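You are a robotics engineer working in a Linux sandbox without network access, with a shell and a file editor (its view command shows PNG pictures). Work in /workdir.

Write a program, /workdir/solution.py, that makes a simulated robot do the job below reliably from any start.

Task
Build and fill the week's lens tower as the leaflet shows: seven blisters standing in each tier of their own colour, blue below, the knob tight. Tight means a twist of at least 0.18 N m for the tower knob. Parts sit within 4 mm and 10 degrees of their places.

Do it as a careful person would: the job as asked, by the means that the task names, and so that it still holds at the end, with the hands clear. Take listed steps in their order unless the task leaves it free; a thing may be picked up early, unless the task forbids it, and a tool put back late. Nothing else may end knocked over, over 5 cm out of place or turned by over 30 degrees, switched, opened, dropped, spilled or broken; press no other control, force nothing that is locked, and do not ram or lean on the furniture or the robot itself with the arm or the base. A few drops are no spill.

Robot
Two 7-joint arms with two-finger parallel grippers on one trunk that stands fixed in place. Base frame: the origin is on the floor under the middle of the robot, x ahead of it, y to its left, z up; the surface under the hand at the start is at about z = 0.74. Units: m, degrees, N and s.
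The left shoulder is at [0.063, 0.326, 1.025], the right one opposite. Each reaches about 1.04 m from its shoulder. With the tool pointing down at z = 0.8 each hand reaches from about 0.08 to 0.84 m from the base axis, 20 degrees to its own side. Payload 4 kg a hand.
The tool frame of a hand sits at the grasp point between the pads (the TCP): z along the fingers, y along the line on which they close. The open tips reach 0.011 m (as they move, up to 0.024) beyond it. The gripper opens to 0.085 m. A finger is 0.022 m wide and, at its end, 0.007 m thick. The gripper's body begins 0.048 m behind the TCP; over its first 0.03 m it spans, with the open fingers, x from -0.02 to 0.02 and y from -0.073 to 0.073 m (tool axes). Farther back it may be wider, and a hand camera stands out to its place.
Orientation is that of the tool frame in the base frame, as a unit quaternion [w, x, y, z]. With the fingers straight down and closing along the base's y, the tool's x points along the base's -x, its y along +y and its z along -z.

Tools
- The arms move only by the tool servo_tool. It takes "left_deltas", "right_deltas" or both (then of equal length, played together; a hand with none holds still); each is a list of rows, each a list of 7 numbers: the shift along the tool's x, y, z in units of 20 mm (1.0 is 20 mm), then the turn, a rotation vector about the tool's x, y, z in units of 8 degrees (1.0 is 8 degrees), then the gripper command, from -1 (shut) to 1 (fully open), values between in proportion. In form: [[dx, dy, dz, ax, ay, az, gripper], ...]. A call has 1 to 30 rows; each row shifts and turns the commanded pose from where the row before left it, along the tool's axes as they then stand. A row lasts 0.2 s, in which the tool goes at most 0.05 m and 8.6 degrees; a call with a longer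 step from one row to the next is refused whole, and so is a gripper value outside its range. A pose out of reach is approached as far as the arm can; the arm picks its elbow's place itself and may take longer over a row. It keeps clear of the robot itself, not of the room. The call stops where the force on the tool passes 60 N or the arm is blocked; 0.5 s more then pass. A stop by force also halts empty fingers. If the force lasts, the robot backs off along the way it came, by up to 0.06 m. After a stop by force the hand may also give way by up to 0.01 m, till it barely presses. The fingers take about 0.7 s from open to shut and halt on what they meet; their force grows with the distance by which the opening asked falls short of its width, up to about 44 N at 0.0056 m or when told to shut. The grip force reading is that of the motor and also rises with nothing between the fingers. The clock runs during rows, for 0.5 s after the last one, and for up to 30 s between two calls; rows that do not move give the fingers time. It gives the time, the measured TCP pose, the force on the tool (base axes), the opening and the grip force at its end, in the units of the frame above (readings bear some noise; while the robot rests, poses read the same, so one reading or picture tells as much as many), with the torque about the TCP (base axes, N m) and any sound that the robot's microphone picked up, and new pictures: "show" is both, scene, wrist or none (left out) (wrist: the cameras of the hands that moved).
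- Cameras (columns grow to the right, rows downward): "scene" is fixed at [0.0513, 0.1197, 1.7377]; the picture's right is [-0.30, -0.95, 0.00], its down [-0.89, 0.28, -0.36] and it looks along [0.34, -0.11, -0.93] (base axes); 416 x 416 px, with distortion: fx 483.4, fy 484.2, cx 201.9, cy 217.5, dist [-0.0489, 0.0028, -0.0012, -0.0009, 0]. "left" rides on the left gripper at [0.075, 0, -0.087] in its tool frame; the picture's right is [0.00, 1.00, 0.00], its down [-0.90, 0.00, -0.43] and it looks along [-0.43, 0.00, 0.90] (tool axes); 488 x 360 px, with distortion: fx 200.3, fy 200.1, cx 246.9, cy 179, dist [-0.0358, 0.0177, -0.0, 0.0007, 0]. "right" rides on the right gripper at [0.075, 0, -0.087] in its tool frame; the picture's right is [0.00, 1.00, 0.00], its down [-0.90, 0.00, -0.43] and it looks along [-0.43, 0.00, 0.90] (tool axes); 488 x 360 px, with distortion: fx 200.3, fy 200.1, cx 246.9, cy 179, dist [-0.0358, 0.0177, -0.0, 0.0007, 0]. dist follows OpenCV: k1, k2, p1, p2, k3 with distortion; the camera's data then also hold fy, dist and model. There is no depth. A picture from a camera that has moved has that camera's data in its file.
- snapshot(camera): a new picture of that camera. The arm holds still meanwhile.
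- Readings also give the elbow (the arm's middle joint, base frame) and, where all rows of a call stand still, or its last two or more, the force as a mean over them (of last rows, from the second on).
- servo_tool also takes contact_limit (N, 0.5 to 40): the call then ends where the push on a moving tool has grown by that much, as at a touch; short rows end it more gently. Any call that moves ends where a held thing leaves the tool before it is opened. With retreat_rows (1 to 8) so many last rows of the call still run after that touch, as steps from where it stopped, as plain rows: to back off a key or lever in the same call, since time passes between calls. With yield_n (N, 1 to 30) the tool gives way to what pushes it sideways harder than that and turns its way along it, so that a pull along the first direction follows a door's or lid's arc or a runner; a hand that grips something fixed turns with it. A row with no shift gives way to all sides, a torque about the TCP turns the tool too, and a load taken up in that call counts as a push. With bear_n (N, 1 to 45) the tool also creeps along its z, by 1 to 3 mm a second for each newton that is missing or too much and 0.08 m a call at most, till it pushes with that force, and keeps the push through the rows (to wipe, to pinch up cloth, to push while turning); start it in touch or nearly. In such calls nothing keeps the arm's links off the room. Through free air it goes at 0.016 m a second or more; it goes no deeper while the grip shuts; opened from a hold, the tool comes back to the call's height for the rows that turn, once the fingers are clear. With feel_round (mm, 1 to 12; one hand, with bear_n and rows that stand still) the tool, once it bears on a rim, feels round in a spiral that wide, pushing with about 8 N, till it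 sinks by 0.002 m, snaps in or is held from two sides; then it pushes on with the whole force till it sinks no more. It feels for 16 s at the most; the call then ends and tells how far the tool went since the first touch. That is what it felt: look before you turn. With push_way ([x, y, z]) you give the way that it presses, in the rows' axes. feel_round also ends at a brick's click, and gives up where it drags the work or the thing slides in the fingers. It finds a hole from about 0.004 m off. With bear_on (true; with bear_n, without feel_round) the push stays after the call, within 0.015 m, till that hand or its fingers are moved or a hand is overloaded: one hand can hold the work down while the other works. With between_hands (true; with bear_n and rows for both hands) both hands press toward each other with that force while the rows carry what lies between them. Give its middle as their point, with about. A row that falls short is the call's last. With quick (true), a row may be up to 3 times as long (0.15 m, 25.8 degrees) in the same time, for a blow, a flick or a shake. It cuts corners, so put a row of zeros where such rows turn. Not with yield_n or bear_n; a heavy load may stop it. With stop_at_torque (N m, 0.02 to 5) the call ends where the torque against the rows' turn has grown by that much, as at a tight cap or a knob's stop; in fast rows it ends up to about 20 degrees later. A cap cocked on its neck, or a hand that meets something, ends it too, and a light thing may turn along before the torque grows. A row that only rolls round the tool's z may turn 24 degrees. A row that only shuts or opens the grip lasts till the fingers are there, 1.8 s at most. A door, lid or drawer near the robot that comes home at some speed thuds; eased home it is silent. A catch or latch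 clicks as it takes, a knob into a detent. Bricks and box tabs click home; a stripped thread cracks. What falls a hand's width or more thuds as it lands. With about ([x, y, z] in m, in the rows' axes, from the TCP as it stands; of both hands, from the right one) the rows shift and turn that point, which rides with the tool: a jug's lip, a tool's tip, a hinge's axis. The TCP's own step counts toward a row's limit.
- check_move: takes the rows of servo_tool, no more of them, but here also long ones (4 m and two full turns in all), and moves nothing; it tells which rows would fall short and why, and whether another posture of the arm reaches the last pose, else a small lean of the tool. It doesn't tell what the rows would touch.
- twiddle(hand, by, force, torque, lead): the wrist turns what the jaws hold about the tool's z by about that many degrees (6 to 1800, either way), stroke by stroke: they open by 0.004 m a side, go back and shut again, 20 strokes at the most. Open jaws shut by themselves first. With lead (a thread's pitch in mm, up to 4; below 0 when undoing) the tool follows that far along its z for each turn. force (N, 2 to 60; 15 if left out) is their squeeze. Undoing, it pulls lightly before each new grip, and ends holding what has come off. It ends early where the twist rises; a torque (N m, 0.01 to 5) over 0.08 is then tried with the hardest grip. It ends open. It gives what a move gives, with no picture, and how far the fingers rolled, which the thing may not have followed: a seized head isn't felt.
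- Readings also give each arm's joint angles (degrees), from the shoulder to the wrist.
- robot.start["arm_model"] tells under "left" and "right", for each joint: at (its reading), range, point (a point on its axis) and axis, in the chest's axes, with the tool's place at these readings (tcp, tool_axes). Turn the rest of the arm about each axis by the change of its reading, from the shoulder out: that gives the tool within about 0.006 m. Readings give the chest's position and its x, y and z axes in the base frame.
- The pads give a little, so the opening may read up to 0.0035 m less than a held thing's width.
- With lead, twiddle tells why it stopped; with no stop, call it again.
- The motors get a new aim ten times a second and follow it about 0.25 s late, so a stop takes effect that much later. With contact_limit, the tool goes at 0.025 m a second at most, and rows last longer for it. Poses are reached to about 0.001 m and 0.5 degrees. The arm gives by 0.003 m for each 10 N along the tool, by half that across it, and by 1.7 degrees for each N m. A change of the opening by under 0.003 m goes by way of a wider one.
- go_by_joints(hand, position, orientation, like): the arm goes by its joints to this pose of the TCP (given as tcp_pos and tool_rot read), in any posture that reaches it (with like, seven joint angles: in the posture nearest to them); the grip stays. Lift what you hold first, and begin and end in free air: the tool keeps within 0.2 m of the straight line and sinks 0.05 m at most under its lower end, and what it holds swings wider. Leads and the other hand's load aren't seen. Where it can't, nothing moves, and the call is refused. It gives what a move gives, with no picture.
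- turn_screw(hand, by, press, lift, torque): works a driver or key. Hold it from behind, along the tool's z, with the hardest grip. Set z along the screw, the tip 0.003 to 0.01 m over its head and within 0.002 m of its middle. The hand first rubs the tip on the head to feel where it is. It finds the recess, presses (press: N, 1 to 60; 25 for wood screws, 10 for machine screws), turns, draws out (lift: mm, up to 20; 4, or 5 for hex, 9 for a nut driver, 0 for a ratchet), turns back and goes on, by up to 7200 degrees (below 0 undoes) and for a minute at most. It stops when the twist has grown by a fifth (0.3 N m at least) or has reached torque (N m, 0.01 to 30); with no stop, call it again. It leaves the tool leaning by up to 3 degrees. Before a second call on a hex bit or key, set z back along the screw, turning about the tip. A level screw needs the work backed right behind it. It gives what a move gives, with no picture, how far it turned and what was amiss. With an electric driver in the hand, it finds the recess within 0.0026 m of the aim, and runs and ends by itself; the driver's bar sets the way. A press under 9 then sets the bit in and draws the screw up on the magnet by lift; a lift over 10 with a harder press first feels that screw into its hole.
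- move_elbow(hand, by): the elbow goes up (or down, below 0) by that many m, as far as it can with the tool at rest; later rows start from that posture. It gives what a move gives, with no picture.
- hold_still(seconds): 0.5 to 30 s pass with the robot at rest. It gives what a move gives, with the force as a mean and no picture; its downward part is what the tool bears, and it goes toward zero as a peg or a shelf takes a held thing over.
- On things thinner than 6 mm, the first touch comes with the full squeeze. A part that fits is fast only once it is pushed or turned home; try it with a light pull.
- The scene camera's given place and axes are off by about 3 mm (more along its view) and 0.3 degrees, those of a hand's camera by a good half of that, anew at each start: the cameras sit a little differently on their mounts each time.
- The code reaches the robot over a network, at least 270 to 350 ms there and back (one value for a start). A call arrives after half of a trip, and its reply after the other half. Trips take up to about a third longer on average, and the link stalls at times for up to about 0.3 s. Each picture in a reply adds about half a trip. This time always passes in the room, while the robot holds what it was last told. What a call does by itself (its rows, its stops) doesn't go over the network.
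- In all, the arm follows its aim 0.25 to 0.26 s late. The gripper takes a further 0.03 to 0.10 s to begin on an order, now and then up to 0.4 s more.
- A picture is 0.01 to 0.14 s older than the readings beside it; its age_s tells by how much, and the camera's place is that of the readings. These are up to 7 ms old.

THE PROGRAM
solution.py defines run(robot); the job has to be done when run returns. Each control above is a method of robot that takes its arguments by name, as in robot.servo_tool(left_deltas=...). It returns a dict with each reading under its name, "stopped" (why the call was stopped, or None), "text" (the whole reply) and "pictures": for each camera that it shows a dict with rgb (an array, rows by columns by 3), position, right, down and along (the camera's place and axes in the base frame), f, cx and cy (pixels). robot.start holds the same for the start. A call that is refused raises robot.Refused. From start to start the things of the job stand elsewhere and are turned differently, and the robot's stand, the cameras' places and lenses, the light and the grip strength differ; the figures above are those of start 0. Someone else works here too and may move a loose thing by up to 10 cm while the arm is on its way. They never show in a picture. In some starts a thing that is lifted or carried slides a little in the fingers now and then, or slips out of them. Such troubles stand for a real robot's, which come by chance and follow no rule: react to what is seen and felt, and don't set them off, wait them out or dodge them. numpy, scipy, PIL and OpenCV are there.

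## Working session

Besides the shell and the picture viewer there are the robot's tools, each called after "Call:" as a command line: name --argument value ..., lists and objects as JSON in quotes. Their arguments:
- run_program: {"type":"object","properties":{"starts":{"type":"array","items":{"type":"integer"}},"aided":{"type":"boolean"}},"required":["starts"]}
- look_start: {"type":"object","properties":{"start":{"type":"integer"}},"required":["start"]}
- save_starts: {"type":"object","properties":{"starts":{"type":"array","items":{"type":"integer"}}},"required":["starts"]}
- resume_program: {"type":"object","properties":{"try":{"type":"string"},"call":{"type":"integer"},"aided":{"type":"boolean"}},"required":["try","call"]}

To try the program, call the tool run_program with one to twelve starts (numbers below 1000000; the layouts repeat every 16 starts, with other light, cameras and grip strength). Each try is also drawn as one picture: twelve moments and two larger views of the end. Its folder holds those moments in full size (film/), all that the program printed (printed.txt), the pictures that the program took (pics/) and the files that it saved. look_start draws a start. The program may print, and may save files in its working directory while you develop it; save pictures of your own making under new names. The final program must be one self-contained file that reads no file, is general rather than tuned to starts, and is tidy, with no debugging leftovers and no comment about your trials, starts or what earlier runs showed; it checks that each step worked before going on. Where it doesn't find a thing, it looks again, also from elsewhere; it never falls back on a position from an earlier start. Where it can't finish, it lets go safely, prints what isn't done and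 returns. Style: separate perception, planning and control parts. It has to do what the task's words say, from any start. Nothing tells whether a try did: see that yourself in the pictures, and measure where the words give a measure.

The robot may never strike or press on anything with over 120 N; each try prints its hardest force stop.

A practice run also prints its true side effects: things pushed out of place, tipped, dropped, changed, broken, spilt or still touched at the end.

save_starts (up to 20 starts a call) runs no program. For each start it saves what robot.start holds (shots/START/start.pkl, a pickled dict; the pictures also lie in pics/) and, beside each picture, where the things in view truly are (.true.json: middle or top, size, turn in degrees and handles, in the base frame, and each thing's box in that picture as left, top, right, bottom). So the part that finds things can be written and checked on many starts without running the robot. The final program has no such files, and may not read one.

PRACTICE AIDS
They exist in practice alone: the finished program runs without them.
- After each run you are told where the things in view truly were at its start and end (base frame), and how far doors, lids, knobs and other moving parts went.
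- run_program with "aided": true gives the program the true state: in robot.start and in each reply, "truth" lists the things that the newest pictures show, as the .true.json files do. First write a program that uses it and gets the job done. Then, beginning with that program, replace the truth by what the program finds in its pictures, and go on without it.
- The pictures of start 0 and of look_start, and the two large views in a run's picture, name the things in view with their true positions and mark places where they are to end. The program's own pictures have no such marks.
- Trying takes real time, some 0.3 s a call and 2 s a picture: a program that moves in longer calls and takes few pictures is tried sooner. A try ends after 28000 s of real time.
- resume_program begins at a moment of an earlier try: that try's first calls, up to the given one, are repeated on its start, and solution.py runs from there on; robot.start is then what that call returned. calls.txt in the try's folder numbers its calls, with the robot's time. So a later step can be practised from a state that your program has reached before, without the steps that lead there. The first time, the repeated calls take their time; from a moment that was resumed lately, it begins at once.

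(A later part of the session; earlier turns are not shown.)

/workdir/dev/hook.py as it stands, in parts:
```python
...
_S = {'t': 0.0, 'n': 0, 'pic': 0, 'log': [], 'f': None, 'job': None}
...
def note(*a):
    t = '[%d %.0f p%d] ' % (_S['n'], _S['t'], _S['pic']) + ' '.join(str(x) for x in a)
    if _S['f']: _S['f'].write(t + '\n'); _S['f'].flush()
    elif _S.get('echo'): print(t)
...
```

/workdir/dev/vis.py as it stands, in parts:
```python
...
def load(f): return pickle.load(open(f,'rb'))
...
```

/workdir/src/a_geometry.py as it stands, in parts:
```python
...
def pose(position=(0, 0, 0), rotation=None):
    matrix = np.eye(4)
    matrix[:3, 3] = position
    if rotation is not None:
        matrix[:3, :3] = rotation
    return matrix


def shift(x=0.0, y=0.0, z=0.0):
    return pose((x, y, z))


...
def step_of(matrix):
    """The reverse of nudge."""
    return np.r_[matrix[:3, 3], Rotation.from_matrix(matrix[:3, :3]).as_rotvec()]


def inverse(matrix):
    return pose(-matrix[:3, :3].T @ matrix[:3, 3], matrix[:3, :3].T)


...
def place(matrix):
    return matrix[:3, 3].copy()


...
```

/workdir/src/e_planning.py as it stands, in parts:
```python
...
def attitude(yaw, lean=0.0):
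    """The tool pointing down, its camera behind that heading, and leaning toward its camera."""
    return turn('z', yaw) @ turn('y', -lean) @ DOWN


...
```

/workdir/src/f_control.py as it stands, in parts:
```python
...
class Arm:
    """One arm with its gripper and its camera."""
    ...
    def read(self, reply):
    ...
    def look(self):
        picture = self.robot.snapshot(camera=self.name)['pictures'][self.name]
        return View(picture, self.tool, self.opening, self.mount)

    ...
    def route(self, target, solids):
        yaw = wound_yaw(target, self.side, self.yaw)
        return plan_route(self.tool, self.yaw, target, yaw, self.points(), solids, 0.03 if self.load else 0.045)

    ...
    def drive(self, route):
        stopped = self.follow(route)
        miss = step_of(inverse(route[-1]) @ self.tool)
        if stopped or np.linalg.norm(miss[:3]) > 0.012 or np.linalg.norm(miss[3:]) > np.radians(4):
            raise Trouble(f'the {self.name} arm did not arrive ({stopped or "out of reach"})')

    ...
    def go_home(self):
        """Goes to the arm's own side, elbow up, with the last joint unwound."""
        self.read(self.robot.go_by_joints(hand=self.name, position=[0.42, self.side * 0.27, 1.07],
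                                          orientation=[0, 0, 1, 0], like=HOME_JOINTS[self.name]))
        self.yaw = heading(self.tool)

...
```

```bash
cd /workdir; cat src/g_job.py; cat dev/hook.py dev/env.py dev/build.py
```

```text
# ======================================================================================
# The job
# ======================================================================================

class Job:
    def __init__(self, robot):
        self.robot = robot
        self.left, self.right = Arm(robot, 'left'), Arm(robot, 'right')
        self.loose, self.fixtures = [], []
        self.foot, self.stack, self.filled = None, [], []

    # ---- what stands where ----

    def solids(self, without=()):
        parts = [*self.loose, *self.fixtures, *([self.foot] if self.foot else []), *self.stack, *self.filled]
        return [solid for part in parts if part not in without for solid in part.solids()]

    def arm_for(self, part):
        """The arm on that part's side; the other one makes way."""
        arm, other = (self.left, self.right) if part.pose[1, 3] > self.foot.pose[1, 3] else (self.right, self.left)
        self.make_way(other)
        return arm

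    def make_way(self, arm):
        if apart(arm.tool, arm.rest_pose()) > 0.02:
            self.travel(arm, [arm.rest_pose()])

    def travel(self, arm, targets, then=None):
        """Goes to the first of the targets that the arm can reach, and gives its number."""
        solids = self.solids()
        for number, target in enumerate(targets):
            route = arm.route(target, solids)
            if route and arm.can_follow(route + ([then[number]] if then else [])):
                arm.drive(route)
                return number
            note('no way', number, route is None, brief(target))  #D
        raise Trouble(f'the {arm.name} arm finds no way')

    def effort(self, arm, tool):
        return strain(tool, arm.side) + abs(wound_yaw(tool, arm.side, arm.yaw) - arm.yaw) / 400

    def look_at(self, arm, position, distance=0.27, slant=8.0):
        """A picture of a place from above."""
        solids, points = self.solids(), arm.points()
        tools = [look_pose(position, distance + extra, yaw, lean, slant + lean)
                 for extra in (0, 0.06) for lean in (0, 20) for yaw in range(0, 360, 30)]
        costs = [self.effort(arm, tool) + (number // 12) * 0.4 + 5 * soft(clearance([tool], points, solids), 0.025, 0)
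                 for number, tool in enumerate(tools)]
        self.travel(arm, [tools[i] for i in np.argsort(costs)[:8]])
        return arm.look()

    def survey(self):
        views = []
        for arm in (self.left, self.right):
            arm.go_home()
            for x in (0.30, 0.50):
                self.travel(arm, [look_pose((x, arm.side * 0.2, 1.12), 0, 0)])
                views.append(arm.look())
            self.make_way(arm)
        return views

    def calibrate(self, arm, tier):
        """Learns how the camera sits from views of a tier all round; gives those views."""
        views = []
        rounds = [(30, 0.27, 0), (110, 0.19, 0), (200, 0.27, -12), (290, 0.19, 0)]
        for yaw, distance, lean in rounds * 3:
            solids = self.solids()
            tools = [look_pose(place(tier.pose) + UP * TIER.deck, distance + extra, arm.side * yaw, lean, 12)
                     for extra in (0, 0.04, 0.08, 0.12)]
            self.travel(arm, [tool for tool in tools if clearance([tool], arm.points(), solids) > 0.02])
            view = arm.look()
            found = find_round(TIER, tier.colour, [view], [self.foot])
            if not found:
                raise Trouble(f'the {tier.name} is out of sight')
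            if apart(found[0], tier.pose) > 7 * MM or abs(wrap(heading(found[0]) - heading(tier.pose), DAY_ANGLE)) > 3:
                views, tier.pose = [], found[0]
            views.append(view)
            if len(views) == len(rounds):
                fit = fit_shape(TIER, tier.pose, views, (5 * MM, 5 * MM, 5 * MM, 4, 4, 5), self.foot.solids(),
                                (5, 4, 3, 2, 1.5, 1.5), arm.mount)
                note('mount', arm.name, arm.mount.error[:3] * 1e3, np.degrees(arm.mount.error[3:]), np.round(fit.shares, 2), brief(fit.pose))  #D
                if min(fit.shares) > 0.6:
                    tier.pose = fit_resting(TIER, fit.pose, views).pose
                    return views
                views, arm.mount.error = [], np.zeros(6)
        raise Trouble(f'the views of the {tier.name} do not agree')

    def take_stock(self):
        views = self.survey()

        def add(name, shape, colour, count=1):
            others = [*self.loose, *self.fixtures, *([self.foot] if self.foot else [])]
            parts = [Part(name, shape, colour, frame) for frame in find_round(shape, colour, views, others, count)]
            if len(parts) < count:
                raise Trouble(f'no {name} in sight')
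            return parts

        self.foot, = add('foot', FOOT, 'dark')
        leaflet = find_leaflet(views, self.foot.pose)
        if leaflet is not None:
            self.fixtures.append(Part('leaflet', LEAFLET, 'white', leaflet))
        for name, shape, colour, count in (('blue tier', TIER, 'blue', 1), ('purple tier', TIER, 'purple', 1),
                                           ('lid', LID, 'white', 1), ('spacer', SPACER, 'white', 2),
                                           ('knob', KNOB, 'dark', 1)):
            self.loose += add(name, shape, colour, count)
        for colour in ('purple', 'blue'):
            tier = self.named(colour + ' tier')[0]
            arm = self.arm_for(tier)
            near = self.calibrate(arm, tier)
            near += [view for view in views if view.mount is arm.mount]
            for frame in find_blisters(colour, near, [*self.loose, *self.fixtures, self.foot]):
                self.loose.append(Part(colour + ' blister', SUNK_BLISTER, colour, frame))
                self.fixtures.append(Part('rack', RACK, 'wood', frame))
        view = self.look_at(arm, place(self.foot.pose), 0.33, 3)
        found = recognise_at(FOOT, place(self.foot.pose), [view, *near[:4]])
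        self.foot.pose = found[1].pose
        self.check_tower(arm, view)

    def named(self, name):
        return [part for part in self.loose if part.name == name]

    def check_tower(self, arm, view, hiding=()):
        """Measures the tower anew, by its top tier or else by its foot."""
        tiers = [part for part in self.stack if part.shape is TIER]
        mark = tiers[-1] if tiers else self.foot
        solids = [*self.solids(without=[mark, self.foot]), *(self.foot.masks(self.foot.pose) if tiers else []), *hiding]
        guess = search_shape(mark.shape, [mark.pose @ turn('z', yaw) for yaw in ((0, -4, 4, -8, 8) if tiers else (0,))],
                             [view], 6 * MM, solids=solids)[0][1]
        fit = fit_level(mark.shape, guess, [view], solids)
        note('tower', mark.name, 'share %.2f n %d' % (fit.share, fit.count), 'moved', (place(fit.pose) - place(mark.pose)) * 1e3, '%.1f' % wrap(heading(fit.pose) - heading(mark.pose)))  #D
        if fit.share < 0.5 or fit.count < 30:
            raise Trouble('the tower is not where it was')
        moved = pose(place(fit.pose) - place(mark.pose))
        spun = fit.pose @ inverse(mark.pose)
        for part in [self.foot, *self.stack, *self.filled]:
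            part.pose = (spun if part is mark or (part.colour == mark.colour and tiers) else moved) @ part.pose
        if not tiers and not hiding:
            self.foot.pose = self.foot.pose @ turn('z', foot_heading([view], self.foot.pose))
            note('foot', brief(self.foot.pose))  #D

    # ---- the round parts ----

    def examine(self, arm, part):
        """Looks at a loose round part from above, and follows it if it has been moved."""
        for _ in range(3):
            view = self.look_at(arm, place(part.pose) + UP * part.shape.height)
            others = [other for other in [*self.loose, *self.fixtures, self.foot] if other is not part]
            found = recognise_at(part.shape, place(part.pose), [view], self.solids(without=[part]))
            if found:
                part.pose = found[1].pose
                return view
            frames = find_round(part.shape, part.colour, [view], others)
            if frames:
                part.pose = frames[0]
        raise Trouble(f'the {part.name} is out of sight')

    def pick_up(self, part, least_lean):
        shape, width = part.shape, 2 * part.shape.hub_radius
        floor = shape.height - 13 * MM if shape in (SPACER, KNOB) else shape.deck + 1.5 * MM
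        for _ in range(4):
            arm = self.arm_for(part)
            arm.asked_opening = width + 0.016
            overhead = self.examine(arm, part)
            solids, points = self.solids(without=[part]), arm.points()
            level = part.pose @ turn('z', -heading(part.pose))
            grips = [(lean, inverse(part.pose) @ level @ turn('z', yaw) @ pinch(width, floor, lean))
                     for lean in sorted({least_lean, max(least_lean, 15), max(least_lean, 28)}) for yaw in range(0, 360, 15)]
            costs = [self.effort(arm, part.pose @ grip) + (lean - least_lean) / 25
                     + 10 * soft(clearance([part.pose @ grip], points, solids), 0.012, -0.01) for lean, grip in grips]
            grips = [grips[i][1] for i in np.argsort(costs)[:10]]
            grip = grips[self.travel(arm, [part.pose @ shift(z=0.05) @ grip for grip in grips],
                                     [part.pose @ grip for grip in grips])]
            note('grip', part.name, brief(part.pose @ grip), 'costs', np.sort(costs)[:3], 'clear %.1f' % (1e3 * clearance([part.pose @ grip], points, solids)), arm.joints)  #D
            found = recognise_at(shape, place(part.pose), [overhead, arm.look()], solids)
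            note('pregrasp', part.name, found and (np.round(found[1].shares, 2), brief(found[1].pose)))  #D
            if not found or min(found[1].shares) < 0.5:
                continue
            grip = turn('z', heading(part.pose) - heading(found[1].pose)) @ grip
            part.pose = found[1].pose
            arm.move(part.pose @ shift(z=0.022) @ grip)
            if arm.move(part.pose @ grip, 4 * MM, contact_limit=5):
                note('touched on the way down', arm.force)  #D
                arm.move(part.pose @ shift(z=0.05) @ grip)
                continue
            arm.settle(part.pose @ grip, 0.7 * MM)
            arm.set_opening(0)
            note('closed %.1f' % (arm.opening * 1e3), arm.force, (place(inverse(part.pose @ grip) @ arm.tool)) * 1e3)  #D
            if abs(arm.opening - width + MM) > 3.5 * MM:
                arm.set_opening(width + 0.016)
                arm.move(part.pose @ shift(z=0.05) @ grip)
                continue
            hold = inverse(arm.tool) @ part.pose
            arm.load, arm.hold = part, shift(y=-hold[1, 3]) @ hold
            self.loose.remove(part)
            arm.rise(arm.tool[2, 3] + 0.03, 0.01)
            self.check_hold(arm, arm.look())  #D
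            return arm
        raise Trouble(f'the {part.name} could not be picked up')

    def check_hold(self, arm, view):
        """Measures how the part in the hand sits."""
        shape = arm.load.shape
        fit = fit_shape(shape, arm.tool @ arm.hold, [view], (2 * MM, 2 * MM, 1 * MM, 3, 3, 5 if shape is TIER else 1e-3))
        change = step_of(inverse(arm.hold) @ inverse(arm.tool) @ fit.pose)
        note('hold', arm.load.name, 'op %.1f share %.2f n %d' % (arm.opening * 1e3, fit.share, fit.count), change[:3] * 1e3, np.degrees(change[3:]), 'in tool', place(inverse(arm.tool) @ fit.pose) * 1e3 - place(arm.hold) * 1e3)  #D
        return fit

    def stack_top(self):
        return FOOT.height + sum(part.shape.height for part in self.stack)

    def thread(self, part, least_lean):
        """Picks a part up and lowers it down the post onto the stack."""
        arm = self.pick_up(part, least_lean)
        shape = part.shape
        level = self.stack_top()
        above = shift(z=FOOT.stud_top + 0.022 - level)
        turns = [turn('z', yaw) for yaw in np.arange(0, 360, DAY_ANGLE if shape is TIER else 15)]

        def seat(spin):
            return self.foot.pose @ shift(z=level) @ spin @ inverse(arm.hold)

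        solids = self.solids(without=[self.foot, *self.stack, *self.filled])
        turns.sort(key=lambda spin: self.effort(arm, seat(spin)) + strain(above @ seat(spin), arm.side)
                   + 10 * soft(clearance([seat(spin)], hand_points(arm.opening), solids), 0.012, -0.01))
        spin = turns[self.travel(arm, [above @ seat(spin) for spin in turns], [seat(spin) for spin in turns])]
        view = arm.look()
        fit = self.check_hold(arm, view)
        if fit.share > 0.6 and shape in (TIER, LID):
            arm.hold = inverse(arm.tool) @ fit.pose
        self.check_tower(arm, view, shape.solids(arm.tool @ arm.hold))
        note('post clearance %.1f' % (1e3 * clearance([seat(spin)], hand_points(arm.opening), self.solids())), arm.joints)  #D
        arm.settle(shift(z=-0.016) @ above @ seat(spin), 0.7 * MM)
        for _ in range(8):
            stopped = arm.move(shift(z=-2 * MM) @ seat(spin), 3 * MM, contact_limit=6)
            gap = arm.tool[2, 3] - seat(spin)[2, 3]
            note('lower', part.name, stopped, 'gap', (place(arm.tool) - place(seat(spin))) * 1e3, 'F', arm.force, 'op %.1f' % (arm.opening * 1e3))  #D
            if gap < 2 * MM:
                break
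            self.check_hold(arm, arm.look())  #D
            arm.settle(shift(z=gap + 2 * MM) @ seat(spin), 0.5 * MM)
        else:
            raise Trouble(f'the {part.name} does not go down the post')
        if shape is KNOB:
            raise Trouble('knob')  #D
        part.pose = self.foot.pose @ shift(z=level) @ spin
        self.stack.append(part)
        arm.load = None
        arm.set_opening(arm.opening + 0.012)
        arm.rise(arm.tool[2, 3] + FOOT.stud_top + 0.02 - level - shape.height)
        self.check_tower(arm, arm.look())

    # ---- the blisters ----

    def pick_blister(self, arm, part, lean):
        grip = shift(y=BLISTER.plate / 2 - BLISTER.half_depth) @ turn('z', 180) @ pinch(0, 30.5 * MM, lean)
        arm.asked_opening = 0.016
        self.travel(arm, [part.pose @ shift(z=0.04) @ grip], [part.pose @ grip])
        view = arm.look()
        guess = search_shape(part.shape, [part.pose], [view], 5 * MM, MM)[0][1]
        fit = fit_level(part.shape, guess, [view])
        note('rack', part.name, 'share %.2f' % fit.share, (place(fit.pose) - place(part.pose)) * 1e3, brief(fit.pose))  #D
        if fit.share < 0.5:
            raise Trouble('blister not there')
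        part.pose = fit.pose
        arm.move(part.pose @ shift(z=0.019) @ grip)
        if arm.move(part.pose @ grip, 4 * MM, contact_limit=4):
            raise Trouble('touched the blister')
        arm.settle(part.pose @ grip, 0.7 * MM)
        arm.set_opening(0)
        note('closed %.1f' % (arm.opening * 1e3), arm.force, place(inverse(part.pose) @ arm.tool @ inverse(grip)) * 1e3)  #D
        error = inverse(part.pose) @ arm.tool @ inverse(grip)
        arm.load, arm.hold = part, inverse(grip) @ shift(-error[0, 3], 0, -error[2, 3])
        self.loose.remove(part)
        arm.rise(arm.tool[2, 3] + 0.05, 0.01)
        if arm.opening < 1.2 * MM:
            raise Trouble('blister lost')
        fit = self.check_blister(arm, arm.look())
        if fit.share > 0.6:
            arm.hold = inverse(arm.tool) @ fit.pose

    def check_blister(self, arm, view):
        fit = fit_shape(BLISTER_FACE, arm.tool @ arm.hold, [view], (1.5 * MM, 1.5 * MM, 1e-5, 1e-3, 1e-3, 1e-3), reaches=(3, 2, 1.5))
        note('held blister op %.1f share %.2f' % (arm.opening * 1e3, fit.share), place(inverse(arm.tool @ arm.hold) @ fit.pose) * 1e3)  #D
        return fit

    def insert_blister(self, arm, tier, day):
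        part = arm.load

        def seat(height=0.0):
            return shift(z=height) @ tier.pose @ TIER.seat(day) @ inverse(arm.hold)

        depth = TIER.deck - TIER.slot_floor
        self.travel(arm, [seat(depth + 0.04)], [seat()])
        for height, within in ((depth + 0.006, 1.5 * MM), (None, None)):
            view = arm.look()
            self.check_blister(arm, view)  #D
            if arm.opening < 1.2 * MM:
                raise Trouble('blister lost')
            self.check_tower(arm, view, BLISTER.solids(arm.tool @ arm.hold))
            if height:
                arm.move(seat(height), 0.015)
        for _ in range(8):
            arm.settle(seat(depth + 1.5 * MM), 0.4 * MM)
            before = place(inverse(seat()) @ arm.tool)  #D
            stopped = arm.move(seat(depth - 4 * MM), 1.5 * MM, contact_limit=2.5)
            error = place(inverse(tier.pose @ TIER.seat(day)) @ arm.tool @ arm.hold)
            note('engage', day, bool(stopped), 'from', before[:2] * 1e3, 'at', error * 1e3, 'F', arm.force)  #D
            if error[2] < depth - 2 * MM:
                break
            arm.look()  #D
        else:
            raise Trouble('the blister does not go into its slot')
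        stopped = arm.move(seat(0.5 * MM), 3 * MM, contact_limit=4)
        note('seated', bool(stopped), place(inverse(tier.pose @ TIER.seat(day)) @ arm.tool @ arm.hold) * 1e3, 'F', arm.force)  #D
        part.pose, arm.load = tier.pose @ TIER.seat(day), None
        self.filled.append(part)
        arm.set_opening(0.014)
        arm.rise(arm.tool[2, 3] + 0.035)
        arm.look()  #D

    def fill(self, tier):
        for day in range(DAYS):
            part = self.named(tier.colour + ' blister')[0]
            arm = self.arm_for(part)
            self.pick_blister(arm, part, 8 if tier is self.stack[0] else 0)
            self.insert_blister(arm, tier, day)

    def build(self):
        self.take_stock()
        for colour, tier_lean, spacer_lean in (('blue', 34, 26), ('purple', 10, 0)):
            tier = self.named(colour + ' tier')[0]
            self.thread(tier, tier_lean)
            self.fill(tier)
            side = 1 if colour == 'blue' else -1
            self.thread(max(self.named('spacer'), key=lambda part: side * part.pose[1, 3]), spacer_lean)
        self.thread(self.named('lid')[0], 0)
        self.thread(self.named('knob')[0], 0)


def run(robot):
    try:
        Job(robot).build()
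    except Trouble as trouble:
        print('Not done:', trouble)

# ---------------- development hooks ----------------
import pickle as _pk, traceback as _tb, time as _tm
np.set_printoptions(precision=1, suppress=True, linewidth=200)
_S = {'t': 0.0, 'n': 0, 'pic': 0, 'log': [], 'f': None, 'job': None}
def brief(f): return '(%.1f %.1f %.1f y%.1f t%.1f)' % (*(place(f) * 1e3), heading(f), tilt(f))
def note(*a):
    t = '[%d %.0f p%d] ' % (_S['n'], _S['t'], _S['pic']) + ' '.join(str(x) for x in a)
    if _S['f']: _S['f'].write(t + '\n'); _S['f'].flush()
    elif _S.get('echo'): print(t)
class _Proxy:
    def __init__(s, r): s._r = r; s.start = r.start; s.Refused = r.Refused
    def __getattr__(s, name):
        def call(**k):
            _S['n'] += 1
            try: rep = getattr(s._r, name)(**k)
            except s.Refused as e:
                note('REFUSED', name, str(e)[:300]); _S['log'].append({'name': name, 'args': k, 'refused': str(e)}); raise
            _S['t'] = rep.get('time', _S['t'])
            e = {'name': name, 'args': k, 'reply': {a: b for a, b in rep.items() if a != 'pictures'}, 'pics': {}}
            for c, p in (rep.get('pictures') or {}).items():
                _S['pic'] += 1
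                e['pics'][c] = {**{a: b for a, b in p.items() if a != 'rgb'}, 'no': _S['pic']}
            j = _S['job']
            if e['pics'] and j is not None and k.get('camera') in ('left', 'right'):
                a = getattr(j, k['camera'])
                e['state'] = dict(tool=a.tool, opening=a.opening, mount=a.mount.error.copy(), hold=a.hold if a.load else None, load=a.load.name if a.load else None,
                                  parts=[(p.name, type(p.shape).__name__, p.pose) for p in [*j.loose, *j.fixtures, *j.stack, *j.filled, j.foot] if p is not None and p.pose is not None])
            if name == 'check_move' and 'every row' not in rep['text']: note('check', rep['text'][:260].replace('\n', ' '))
            if name in ('twiddle', 'go_by_joints') or (rep.get('stopped') and 'contact_limit' not in k): note(name, 'stopped', rep.get('stopped'))
            for key in rep:
                if 'sound' in key and rep[key]: note('SOUND', rep[key])
            _S['log'].append(e)
            return rep
        return call
_init = Job.__init__
def _init2(self, robot): _init(self, robot); _S['job'] = self
Job.__init__ = _init2
_run = run
def run(robot):
    _S['f'] = open('notes.txt', 'w'); t0 = _tm.process_time()
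    try: _run(_Proxy(robot))
    except Exception:
        note(_tb.format_exc()); print(_tb.format_exc()[-500:])
    note('end cpu %.0f' % (_tm.process_time() - t0))
    _pk.dump(_S['log'], open('log.pkl', 'wb'))
import glob,pickle,sys,os
def source(names=None):
    fs=sorted(glob.glob('/workdir/src/*.py'))
    return ''.join(open(f).read() for f in fs)
for _f in sorted(glob.glob('/workdir/src/*.py')): exec(compile(open(_f).read(),_f,'exec'))
exec(open('/workdir/dev/hook.py').read()); _S['echo']=True
np.set_printoptions(precision=2,suppress=True,linewidth=170)
def q2R(q): return Rotation.from_quat([q[1],q[2],q[3],q[0]]).as_matrix()
def oldview(f,mount=None):
    d=pickle.load(open(f,'rb')); v=View(d['pic'],pose(d['tcp'],q2R(d['rot'])),d['op'],mount or Mount()); v.truth=d['truth']; return v
def draw(view,items,centre=None,half=60,S=600,solids=(),gain=True):
    """items: list of (shape,frame) or point arrays"""
    pts=[]
    for it in items:
        if isinstance(it,tuple):
            sh,fr=it; o=sh.outline(carry(inverse(fr),view.eye)); P=carry(fr,o.points); P=P[view.sees(P,[*solids,*sh.masks(fr)])]
        else: P=np.array(it).reshape(-1,3)
        pts.append(view.project(P))
    c=np.vstack(pts).mean(0) if centre is None else view.project(np.array(centre))
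    k=S/(2*half); M=np.array([[-k,0,S/2+k*c[0]],[0,-k,S/2+k*c[1]]])
    im=cv2.warpAffine(view.rgb[:,:,::-1].copy(),M,(S,S),flags=cv2.INTER_CUBIC)
    im=im*(245./np.percentile(im,99.7) if gain else 150)
    im=np.clip(im,0,255).astype(np.uint8)
    for p,col in zip(pts,[(0,0,255),(0,255,0),(0,255,255),(255,0,255)]*9):
        for q in p@M[:,:2].T+M[:,2]: cv2.circle(im,(int(q[0]*16),int(q[1]*16)),20,col,-1,cv2.LINE_AA,4)
    return im
def sheet(ims,nc,out='/workdir/tmp/a.png'):
    ims=list(ims)
    while len(ims)%nc: ims.append(ims[0]*0)
    cv2.imwrite(out,np.vstack([np.hstack(ims[i:i+nc]) for i in range(0,len(ims),nc)]))
def label(im,t): cv2.putText(im,str(t),(4,16),0,0.5,(0,255,255),1,cv2.LINE_AA); return im
SH={'Foot':FOOT,'Tier':TIER,'Spacer':SPACER,'Lid':LID,'Knob':KNOB,'Blister':SUNK_BLISTER,'Leaflet':LEAFLET,'Rack':RACK}
class Log:
    def __init__(s,d):
        s.d=d if d.startswith('/') else '/workdir/runs/'+d; s.L=pickle.load(open(s.d+'/log.pkl','rb')); s.P={}
        for i,e in enumerate(s.L):
            for c,p in e.get('pics',{}).items(): s.P[p['no']]=(i,c,p,e.get('state'))
        s.files=[f for f in sorted(glob.glob(s.d+'/pics/*.png')) if not os.path.basename(f).startswith('000_')]
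        s.files.sort(key=lambda f:int(os.path.basename(f).split('_')[0]))
    def view(s,n,mount=None):
        i,c,p,st=s.P[n]; m=mount or Mount()
        if mount is None: m.error=st['mount']
        v=View({**p,'rgb':cv2.imread(s.files[n-1])[:,:,::-1]},st['tool'],st['opening'],m); v.state=st; v.call=i+1
        v.parts=[Part(a,SH.get(b),a.split()[0],f) for a,b,f in st['parts']]; return v
def full(v,w=488): return cv2.resize(np.clip(v.rgb[::-1,::-1,::-1]*150,0,255).astype(np.uint8),(w,w*360//488),interpolation=cv2.INTER_AREA if w<488 else cv2.INTER_CUBIC)
import glob,sys,re
s=''.join(open(f).read() for f in sorted(glob.glob('/workdir/src/*.py')))
if len(sys.argv)>1 and sys.argv[1]=='final':
    s=''.join(l for l in s.splitlines(True) if not l.rstrip().endswith('#D'))
else:
    s+=open('/workdir/dev/hook.py').read()
    for f in sys.argv[1:]: s+=open(f).read()
compile(s,'solution.py','exec')
open('/workdir/solution.py','w').write(s); print(len(s.splitlines()),'lines')
```

View /workdir/start0/pics/000_scene.png

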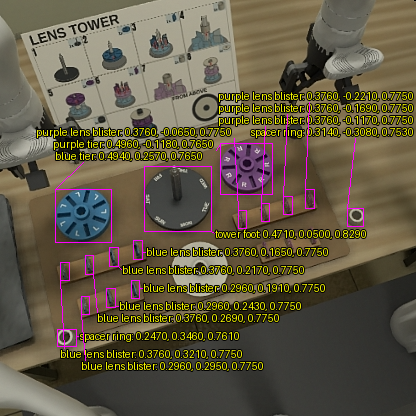

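```bash
cd /workdir; cat tmp/m8.py; cat runs/007_start0/notes.txt | tail -40; ls runs/007_start0 runs/007_start0/pics | head -60
```

```text
exec(open('/workdir/dev/env.py').read())
for run in sys.argv[1:]:
  L=Log(run); h='left'; C=None; rows=[]; T=None
  for i,e in enumerate(L.L):
    r=e.get('reply',{})
    if h+'_tcp_pos' in r: T=pose(r[h+'_tcp_pos'],q2R(r[h+'_tool_rot']))
    if e['name']=='go_by_joints' and e['args']['hand']==h: C=pose(e['args']['position'],q2R(e['args']['orientation']))
    if e['name']=='servo_tool' and h+'_deltas' in e['args']:
        if r['stopped']: break
        for d in e['args'][h+'_deltas']: C=C@nudge(np.r_[np.array(d[:3])*0.02,np.radians(np.array(d[3:6])*8)])
        rows.append([i+1,len(e['args'][h+'_deltas']),C.copy(),T.copy(),None])
    if h in e.get('pics',{}):
        p=e['pics'][h]; rows[-1][4]=pose(p['position'],np.array([p['right'],p['down'],p['along']]).T)
  S=[inverse(r[2])@r[4] for r in rows if r[4] is not None]; M=S[0]@nudge(np.mean([step_of(inverse(S[0])@s) for s in S],0))
  print(run)
  for n,k,C,T,K in rows:
    f=lambda A:'%s %s'%((place(A)-place(C))*1e3,np.degrees(step_of(A@inverse(C))[3:]))
    print(n,k,'read-cmd',f(T),'| cam-cmd',f(K@inverse(M)) if K is not None else '')
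[45 90 p12] mount left [-1.   0.4  0.5] [-0.4  0.1  0. ] [1. 1. 1. 1.] (493.1 256.2 747.2 y26.9 t0.1)
[45 90 p12] blister? blue score 0.78 share 0.93 (375.1 163.3 752.0 y2.0 t0.0)
[45 90 p12] blister? blue score 0.79 share 0.96 (374.8 215.6 752.0 y1.9 t0.0)
[45 90 p12] blister? blue score 0.75 share 0.86 (375.2 267.9 752.0 y0.6 t0.0)
[45 90 p12] blister? blue score 0.72 share 0.94 (375.2 319.5 752.0 y-0.6 t0.0)
[45 90 p12] blister? blue score 0.72 share 1.00 (294.1 189.2 752.0 y0.9 t0.0)
[45 90 p12] blister? blue score 0.71 share 0.77 (295.8 241.2 752.0 y1.1 t0.0)
[45 90 p12] blister? blue score 0.68 share 0.99 (295.2 293.3 752.0 y-1.5 t0.0)
[48 99 p13] recognise Foot 2 score 0.66 share 0.94 (470.3 48.7 748.0 y0.0 t0.0)
[48 99 p13] tower foot share 0.94 n 110 moved [-0.2 -0.   0. ] 0.0
[48 99 p13] foot (470.1 48.6 748.0 y-24.9 t0.0)
[51 103 p14] recognise Tier 1 score 0.81 share 0.99 (492.9 255.8 748.0 y26.9 t0.0)
[53 108 p14] grip blue tier (492.9 263.2 794.9 y-90.0 t146.0) costs [0. 0. 0.] clear 55.0 [-11.2  38.5   3.8 105.7 -44.8  55.3 -42.6]
[54 108 p15] recognise Tier 2 score 0.82 share 0.94 (493.0 256.1 748.0 y26.8 t0.0)
[54 108 p15] pregrasp blue tier (array([0.9, 1. ]), '(493.0 256.1 748.0 y26.8 t0.0)')
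[60 117 p15] closed 32.8 [ 0.  -0.4  1.3] [-0.4  0.4 -0.5]
[62 119 p16] hold blue tier op 32.8 share 0.92 n 203 [-1.5  0.5 -0.6] [ 0.1  0.3 -0. ] in tool [ 0.1 -1.6  0.6]
[65 124 p17] hold blue tier op 32.8 share 0.88 n 202 [-0.9 -1.2 -0. ] [-0.2  0.3 -0.1] in tool [-1.2 -0.3  0.9]
[65 124 p17] tower foot share 1.00 n 58 moved [-0.1  1.  -0. ] 0.0
[65 124 p17] post clearance 6.4 [ 14.   42.   -5.6  67.5 -24.2  90.2 -53.1]
[69 139 p17] lower blue tier None gap [-1.1 -1.3  0.3] F [ 3.2 -0.7  1.6] op 32.8
[72 142 p18] Traceback (most recent call last):
  File "solution.py", line 1437, in run
    try: _run(_Proxy(robot))
         ~~~~^^^^^^^^^^^^^^^
  File "solution.py", line 1393, in run
    Job(robot).build()
    ~~~~~~~~~~~~~~~~^^
  File "solution.py", line 1383, in build
    self.thread(tier, tier_lean)
    ~~~~~~~~~~~^^^^^^^^^^^^^^^^^
  File "solution.py", line 1301, in thread
    self.check_tower(arm, arm.look())
    ~~~~~~~~~~~~~~~~^^^^^^^^^^^^^^^^^
  File "solution.py", line 1177, in check_tower
    solids = [*self.solids(without=[mark, self.foot]), *(self.foot.masks(self.foot.pose) if tiers else []), *hiding]
                                                         ^^^^^^^^^^^^^^^
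AttributeError: 'Part' object has no attribute 'masks'

[72 142 p18] end cpu 20
runs/007_start0:
calls.txt
film
film.png
log.pkl
notes.txt
pics
printed.txt
solution.py

runs/007_start0/pics:
000_left.json
000_left.png
000_right.json
000_right.png
000_scene.json
000_scene.png
005_left.json
005_left.png
009_left.json
009_left.png
016_right.json
016_right.png
020_right.json
020_right.png
026_right.json
026_right.png
030_right.json
030_right.png
034_right.json
034_right.png
038_right.json
038_right.png
045_left.json
045_left.png
049_left.json
049_left.png
053_left.json
053_left.png
057_left.json
057_left.png
061_left.json
061_left.png
065_left.json
065_left.png
068_left.json
068_left.png
078_left.json
078_left.png
082_left.json
082_left.png
091_left.json
091_left.png
```

```bash
cd /workdir; python tmp/m8.py 007_start0 007_start2; python - <<'E'
import pickle
L=pickle.load(open('/workdir/runs/007_start0/log.pkl','rb'))
e=[e for e in L if e['name']=='servo_tool'][-3]
print(e['reply'])
E
```

```text
007_start0
3 4 read-cmd [1.67 1.35 2.54] [-0.    0.11 -0.  ] | cam-cmd [0.8  0.25 2.9 ] [-0.02  0.14  0.1 ]
6 7 read-cmd [ 0.77 -0.35 -1.66] [ 0.11 -0.11 -0.23] | cam-cmd [-0.5  -2.26 -1.72] [ 0.09 -0.04 -0.17]
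9 12 read-cmd [ 0.85 -2.45 -1.56] [ 0.04 -0.02 -0.09] | cam-cmd 
35 10 read-cmd [-1.62  1.92  1.05] [-0.1   0.06  0.18] | cam-cmd [-2.08  0.56  1.66] [-0.18  0.14  0.13]
38 13 read-cmd [-0.3  -2.8  -1.41] [-0.03  0.15 -0.13] | cam-cmd [-0.41 -4.02 -1.12] [-0.11  0.21 -0.15]
41 16 read-cmd [-1.55 -1.11  0.12] [-0.26 -0.13  0.11] | cam-cmd [-1.2  -1.59  0.94] [-0.24 -0.14 -0.13]
44 16 read-cmd [ 0.34 -1.1  -2.2 ] [ 0.22 -0.05 -0.1 ] | cam-cmd [-0.94 -2.12 -1.8 ] [ 0.16 -0.08 -0.13]
47 10 read-cmd [3.35 2.42 1.52] [-0.18  0.2   0.06] | cam-cmd [2.15 1.67 2.04] [-0.21  0.18  0.04]
50 7 read-cmd [-0.72  1.62  0.97] [-0.02  0.19  0.22] | cam-cmd [-1.55  0.87  1.42] [-0.03  0.25  0.13]
53 9 read-cmd [-0.75 -0.52 -0.86] [-0.3   0.02 -0.06] | cam-cmd [-2.2  -1.33 -0.43] [-0.14  0.09 -0.12]
55 1 read-cmd [-0.5  -1.44 -2.47] [-0.35  0.27  0.2 ] | cam-cmd 
56 6 read-cmd [ 0.16 -0.45 -0.58] [ 0.03 -0.1  -0.19] | cam-cmd 
57 1 read-cmd [0.92 0.68 0.22] [ 0.08  0.15 -0.19] | cam-cmd 
58 1 read-cmd [-0.23 -0.5  -0.68] [-0.05 -0.08 -0.12] | cam-cmd 
59 1 read-cmd [-0.67 -0.48 -0.47] [ 0.08  0.1  -0.09] | cam-cmd 
60 1 read-cmd [ 0.13 -0.58 -0.07] [ 0.08 -0.05 -0.04] | cam-cmd 
61 4 read-cmd [-0.1  -1.03  0.53] [ 0.08  0.1  -0.09] | cam-cmd [-1.54 -1.54  0.59] [ 0.03  0.16 -0.05]
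64 15 read-cmd [ 0.74  0.01 -1.84] [0.05 0.09 0.  ] | cam-cmd [-0.65 -0.84 -1.21] [-0.16  0.16  0.03]
66 1 read-cmd [-0.56 -1.   -0.83] [ 0.19 -0.2   0.  ] | cam-cmd 
67 1 read-cmd [ 0.08 -0.92 -1.02] [-0.02  0.16  0.04] | cam-cmd 
68 30 read-cmd [-1.3  -2.3   0.42] [ 0.13 -0.31  0.16] | cam-cmd 
69 22 read-cmd [-1.41 -2.3   1.29] [0.06 0.   0.07] | cam-cmd 
70 1 read-cmd [-2.51 -2.    0.29] [0.1  0.01 0.17] | cam-cmd 
71 5 read-cmd [ 0.32 -2.71 -0.51] [ 0.18 -0.23  0.16] | cam-cmd [-0.4  -3.04 -0.53] [ 0.05 -0.03  0.13]
007_start2
3 4 read-cmd [ 0.01  0.04 -0.2 ] [-0.    0.23 -0.23] | cam-cmd [ 1.07 -0.71 -0.54] [-0.18  0.1  -0.18]
6 5 read-cmd [ 0.02 -1.26 -0.4 ] [ 0.11  0.12 -0.23] | cam-cmd [ 0.28 -1.93 -0.05] [ 0.02  0.03 -0.28]
9 12 read-cmd [ 0.3  -0.25  0.35] [-0.27 -0.32  0.07] | cam-cmd 
35 12 read-cmd [ 1.58 -1.64 -0.53] [ 0.14 -0.1   0.34] | cam-cmd [ 2.04 -2.12 -0.77] [ 0.07 -0.09  0.24]
38 14 read-cmd [ 1.33 -0.36  0.13] [-0.07  0.2   0.13] | cam-cmd [ 1.82 -1.69 -0.28] [-0.12  0.17  0.08]
41 16 read-cmd [ 0.66 -0.44  0.13] [-0.2   0.16  0.16] | cam-cmd [ 2.09 -1.26  0.29] [-0.11  0.06  0.06]
44 16 read-cmd [ 0.79 -0.83 -0.05] [-0.01  0.03 -0.05] | cam-cmd [ 1.47 -1.23  0.07] [-0.09  0.03 -0.04]
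47 9 read-cmd [-0.1   1.28 -0.62] [0.39 0.11 0.11] | cam-cmd [ 1.22  0.75 -0.32] [ 0.14  0.15 -0.01]
50 7 read-cmd [-1.14  0.89  1.22] [ 0.07 -0.05  0.19] | cam-cmd [-0.04  0.33  1.16] [ 0.13 -0.1   0.12]
53 9 read-cmd [-0.11  0.39  3.07] [-0.24 -0.04 -0.07] | cam-cmd [ 0.71 -0.14  2.19] [-0.03 -0.02 -0.14]
55 1 read-cmd [-1.17 -0.62  1.57] [-0.19  0.26  0.1 ] | cam-cmd 
56 6 read-cmd [-0.96 -0.68  0.06] [-0.24  0.15  0.3 ] | cam-cmd 
57 1 read-cmd [-0.56  0.02  0.46] [-0.24  0.31  0.25] | cam-cmd 
58 4 read-cmd [-0.4  -0.45 -0.04] [-0.06  0.03 -0.09] | cam-cmd [ 0.76 -1.21 -0.44] [-0.13 -0.02 -0.19]
61 14 read-cmd [ 0.23  1.1  -0.53] [0.13 0.07 0.37] | cam-cmd [ 1.34  0.11 -0.52] [0.01 0.04 0.33]
63 1 read-cmd [0.52 1.11 0.41] [ 0.06 -0.11  0.13] | cam-cmd 
64 30 read-cmd [-0.14 -0.1  -0.3 ] [-0.03  0.02 -0.17] | cam-cmd 
{'stopped': None, 'text': "time: 139.2\nleft_tcp_pos: [0.4758, 0.0536, 0.8119]\nleft_tool_rot: [0.096, 0.904, 0.315, -0.271]\nleft_ft_force: [3.2, -0.7, 1.6]\nleft_wrist_torque: [-0.04, 0.05, -0.01]\nleft_opening: 0.0328\nleft_grasp_force: 43.7\nleft_joint angles: [14.1, 53.5, -5.5, 77.7, -24.6, 70.1, -43.8]\nleft_elbow: [0.3889, 0.2546, 1.2759]\nright_tcp_pos: [0.359, -0.4598, 1.0643]\nright_tool_rot: [0.0, 0.609, 0.793, 0.003]\nright_ft_force: [-0.5, 0.9, 0.4]\nright_wrist_torque: [0.0, -0.01, 0.0]\nright_opening: 0.0852\nright_grasp_force: 0.1\nright_joint angles: [-16.1, 2.4, 8.4, 100.8, -0.7, 76.8, 129.5]\nright_elbow: [0.0778, -0.3423, 1.4458]\nleft joints allow a turn about the tool's z of: [280.0, -150.0]\nchest position: [-0.0002, -0.0001, 1.0248]\nchest axes: [[1.0, 0.0, 0.0], [0.0, 1.0, 0.0], [0.0, 0.0, 1.0]]", 'time': 139.2, 'left_tcp_pos': [0.4758, 0.0536, 0.8119], 'left_tool_rot': [0.096, 0.904, 0.315, -0.271], 'left_ft_force': [3.2, -0.7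, 1.6], 'left_wrist_torque': [-0.04, 0.05, -0.01], 'left_opening': 0.0328, 'left_grasp_force': 43.7, 'left_joint angles': [14.1, 53.5, -5.5, 77.7, -24.6, 70.1, -43.8], 'left_elbow': [0.3889, 0.2546, 1.2759], 'right_tcp_pos': [0.359, -0.4598, 1.0643], 'right_tool_rot': [0.0, 0.609, 0.793, 0.003], 'right_ft_force': [-0.5, 0.9, 0.4], 'right_wrist_torque': [0.0, -0.01, 0.0], 'right_opening': 0.0852, 'right_grasp_force': 0.1, 'right_joint angles': [-16.1, 2.4, 8.4, 100.8, -0.7, 76.8, 129.5], 'right_elbow': [0.0778, -0.3423, 1.4458], "left joints allow a turn about the tool's z of": [280.0, -150.0], 'chest position': [-0.0002, -0.0001, 1.0248], 'chest axes': [[1.0, 0.0, 0.0], [0.0, 1.0, 0.0], [0.0, 0.0, 1.0]]}
```

```bash
cd /workdir; cat > dev/e5.py <<'E'
def _run(robot):
    arm = Arm(robot, 'left'); arm.go_home()
    arm.drive(arm.route(shift(0.45, 0.1, 0.97) @ attitude(60, 8), []))
    M = pose((0.075, 0, -0.087), np.array([[0,1,0],[-np.cos(np.radians(25.5)),0,-np.sin(np.radians(25.5))],[-np.sin(np.radians(25.5)),0,np.cos(np.radians(25.5))]]).T)
    def cam(): return arm.look().stated @ inverse(M)
    K = cam(); np.set_printoptions(precision=2)
    def go(tag, d, n=1, hold=0, **o):
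        nonlocal K
        T = arm.tool
        rows = [[*(np.array(d) / n / 20), 0, 0, 0, 1.0]] * n + [[0, 0, 0, 0, 0, 0, 1.0]] * hold
        t0 = _S['t']
        arm.read(robot.servo_tool(left_deltas=[[float(x) for x in r] for r in rows], **o))
        K2 = cam()
        note(tag, d, 'cam err', place(inverse(K) @ K2) * 1e3 - d, np.degrees(step_of(inverse(K) @ K2)[3:]), 'read err', place(inverse(T) @ arm.tool) * 1e3 - d, 'dt %.1f' % (_S['t'] - t0))
        K = K2
    for i in range(5): go('zero', (0, 0, 0))
    for i in range(3): go('zero4', (0, 0, 0), 4)
    for d in [(0.5,0,0),(0.5,0,0),(0.5,0,0),(-0.5,0,0),(-0.5,0,0),(0,0.5,0),(0,0.5,0),(0,-0.5,0),(0,-0.5,0)]: go('small', d)
    for d in [(0,0,6),(0,0,6),(0,0,-6),(0,0,-6),(0,0,6),(0,0,6)]: go('z', d, 4, contact_limit=2.5)
    for d in [(0,0,-30),(0,0,30),(0,0,-30),(0,0,30)]:
        go('Z', d, 2); go('zero', (0,0,0)); go('zero', (0,0,0))
    for d in [(0,0,-30),(0,0,30),(0,0,-30),(0,0,30)]: go('Zhold', d, 2, 5)
E
python dev/build.py dev/e5.py
```

```text
1463 lines
```

Call:
run_program --starts '[0]'

```text
start 0: the program ran to its end; ended at 89 s after 81 calls; force stops 0; side effects: none; picture: runs/008_start0/film.png
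truly, at the start (base frame, m): tower foot middle [0.471, 0.05, 0.829], turned -90.0 degrees; blue tier middle [0.494, 0.257, 0.765], turned -38.0 degrees; spacer ring middle [0.247, 0.346, 0.761], turned 165.0 degrees; blue lens blister middle [0.376, 0.165, 0.775], turned 0.0 degrees; blue lens blister middle [0.376, 0.217, 0.775], turned 0.0 degrees; blue lens blister middle [0.376, 0.269, 0.775], turned 0.0 degrees; blue lens blister middle [0.376, 0.321, 0.775], turned 0.0 degrees; blue lens blister middle [0.296, 0.191, 0.775], turned 0.0 degrees; blue lens blister middle [0.296, 0.243, 0.775], turned 0.0 degrees; blue lens blister middle [0.296, 0.295, 0.775], turned 0.0 degrees; purple tier middle [0.496, -0.118, 0.765], turned -90.0 degrees; spacer ring middle [0.314, -0.308, 0.753], turned -132.0 degrees; purple lens blister middle [0.376, -0.065, 0.775], turned -180.0 degrees; purple lens blister middle [0.376, -0.117, 0.775], turned -180.0 degrees; purple lens blister middle [0.376, -0.169, 0.775], turned -180.0 degrees; purple lens blister middle [0.376, -0.221, 0.775], turned -180.0 degrees
truly, at the end (base frame, m): tower foot middle [0.471, 0.05, 0.829], turned -90.0 degrees; blue tier middle [0.494, 0.257, 0.765], turned -38.0 degrees; spacer ring middle [0.247, 0.346, 0.761], turned 165.0 degrees; blue lens blister middle [0.376, 0.165, 0.775], turned 0.0 degrees; blue lens blister middle [0.376, 0.217, 0.775], turned 0.0 degrees; blue lens blister middle [0.376, 0.269, 0.775], turned 0.0 degrees; blue lens blister middle [0.376, 0.321, 0.775], turned 0.0 degrees; blue lens blister middle [0.296, 0.191, 0.775], turned 0.0 degrees; blue lens blister middle [0.296, 0.243, 0.775], turned 0.0 degrees; blue lens blister middle [0.296, 0.295, 0.775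], turned 0.0 degrees; purple tier middle [0.496, -0.118, 0.765], turned -90.0 degrees; spacer ring middle [0.314, -0.308, 0.753], turned -132.0 degrees; purple lens blister middle [0.376, -0.065, 0.775], turned -180.0 degrees; purple lens blister middle [0.376, -0.117, 0.775], turned -180.0 degrees; purple lens blister middle [0.376, -0.169, 0.775], turned -180.0 degrees; purple lens blister middle [0.376, -0.221, 0.775], turned -180.0 degrees
```

```bash
cd /workdir; cut -c1-170 runs/008_start0/notes.txt | sed 's/^\[[^]]*\] //'
```

```text
go_by_joints stopped None
zero (0, 0, 0) cam err [-0.02 -0.04 -0.2 ] [ 0.02 -0.    0.  ] read err [-0.43  0.11 -0.24] dt 1.7
zero (0, 0, 0) cam err [0. 0. 0.] [ 0. -0. -0.] read err [ 0.01 -0.    0.1 ] dt 1.7
zero (0, 0, 0) cam err [0. 0. 0.] [ 0. -0. -0.] read err [0. 0. 0.] dt 1.7
zero (0, 0, 0) cam err [0. 0. 0.] [ 0. -0. -0.] read err [0. 0. 0.] dt 1.6
zero (0, 0, 0) cam err [0. 0. 0.] [ 0. -0. -0.] read err [0. 0. 0.] dt 1.7
zero4 (0, 0, 0) cam err [ 0.  0. -0.] [ 0. -0. -0.] read err [0. 0. 0.] dt 2.2
zero4 (0, 0, 0) cam err [0. 0. 0.] [-0. -0. -0.] read err [0. 0. 0.] dt 2.3
zero4 (0, 0, 0) cam err [0. 0. 0.] [-0. -0. -0.] read err [0. 0. 0.] dt 2.2
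small (0.5, 0, 0) cam err [ 0.4  -1.26  0.8 ] [ 0.01  0.01 -0.01] read err [ 0.16 -1.24  0.72] dt 1.7
small (0.5, 0, 0) cam err [ 0.65 -0.42 -0.06] [-0.   -0.    0.01] read err [ 0.59 -0.29 -0.15] dt 1.6
small (0.5, 0, 0) cam err [ 0.25 -0.1  -0.1 ] [ 0.01  0.   -0.  ] read err [ 0.68 -0.12 -0.26] dt 1.7
small (-0.5, 0, 0) cam err [ 0.5  -0.01 -0.  ] [ 0.01 -0.   -0.  ] read err [ 0.51 -0.    0.1 ] dt 1.6
small (-0.5, 0, 0) cam err [-0.6  -0.71 -0.95] [0.   0.01 0.  ] read err [-1.01 -0.59 -0.91] dt 1.8
small (0, 0.5, 0) cam err [0.08 0.43 0.98] [ 0.   -0.02  0.01] read err [0.42 0.38 1.05] dt 1.6
small (0, 0.5, 0) cam err [ 0.02 -0.49  0.1 ] [-0.01  0.    0.  ] read err [-0.01 -0.5  -0.1 ] dt 1.8
small (0, -0.5, 0) cam err [-0.   0.5 -0. ] [ 0. -0. -0.] read err [-0.05  0.41  0.01] dt 1.8
small (0, -0.5, 0) cam err [ 0.05 -0.52 -0.02] [-0.03 -0.01 -0.01] read err [-0.25 -0.38  0.23] dt 1.6
z (0, 0, 6) cam err [-0.37  0.97 -0.28] [ 0.01  0.02 -0.  ] read err [-0.2   1.13 -0.32] dt 2.3
z (0, 0, 6) cam err [ 0.19 -0.13  0.23] [ 0.   -0.    0.01] read err [ 0.15 -0.55  0.03] dt 2.3
z (0, 0, -6) cam err [ 0.47 -0.14  0.47] [ 0.03 -0.01 -0.  ] read err [ 0.34 -0.01  0.81] dt 2.2
z (0, 0, -6) cam err [-0.35 -1.18 -1.71] [-0.    0.   -0.01] read err [ 0.05 -0.95 -1.58] dt 2.3
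z (0, 0, 6) cam err [-0.27  0.38  0.9 ] [-0.05  0.    0.01] read err [-0.44  0.08  0.72] dt 2.2
z (0, 0, 6) cam err [-0.2  -0.01  0.18] [ 0.01 -0.    0.  ] read err [-0.45 -0.06  0.42] dt 2.4
Z (0, 0, -30) cam err [-0.9   0.33 -0.45] [ 0.01  0.   -0.  ] read err [-0.54  0.57 -1.1 ] dt 1.8
zero (0, 0, 0) cam err [0.02 0.01 0.1 ] [-0.  0. -0.] read err [ 0.14 -0.05  0.38] dt 1.7
zero (0, 0, 0) cam err [ 0.   -0.    0.01] [-0.  0.  0.] read err [-0.01  0.   -0.1 ] dt 1.7
Z (0, 0, 30) cam err [0.23 1.39 0.3 ] [ 0.01 -0.02 -0.01] read err [0.26 1.06 0.84] dt 1.8
zero (0, 0, 0) cam err [-0.01  0.   -0.1 ] [0. 0. 0.] read err [-0.45  0.34 -0.44] dt 1.7
zero (0, 0, 0) cam err [ 0.08 -0.06  0.  ] [0. 0. 0.] read err [0. 0. 0.] dt 1.7
Z (0, 0, -30) cam err [ 1.86 -0.3  -1.43] [-0.01 -0.    0.01] read err [ 2.1  -0.57 -0.96] dt 1.9
zero (0, 0, 0) cam err [-0.03 -0.07  0.11] [-0.    0.   -0.01] read err [-0.02  0.09 -0.5 ] dt 1.7
zero (0, 0, 0) cam err [-0.09  0.05  0.01] [-0. -0.  0.] read err [0. 0. 0.] dt 1.6
Z (0, 0, 30) cam err [-1.18  0.49  1.15] [-0.    0.02 -0.01] read err [-1.49  0.49  1.49] dt 1.8
zero (0, 0, 0) cam err [-0.01  0.   -0.09] [0. 0. 0.] read err [ 0.23  0.07 -0.33] dt 1.9
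zero (0, 0, 0) cam err [-0.01 -0.01 -0.  ] [ 0.01 -0.    0.  ] read err [-0.01  0.   -0.1 ] dt 1.7
Zhold (0, 0, -30) cam err [ 0.56 -1.4   0.44] [-0.   -0.01  0.03] read err [ 0.5  -1.27  0.57] dt 2.9
Zhold (0, 0, 30) cam err [-0.53  0.58 -1.18] [ 0.01 -0.01 -0.01] read err [-0.55  0.33 -1.17] dt 2.8
Zhold (0, 0, -30) cam err [-0.19 -0.26 -0.24] [-0.01  0.   -0.01] read err [-0.08  0.06  0.04] dt 2.9
Zhold (0, 0, 30) cam err [-0.64  0.25  1.16] [ 0.01 -0.    0.01] read err [-0.44  0.38  0.33] dt 3.0
end cpu 1
```

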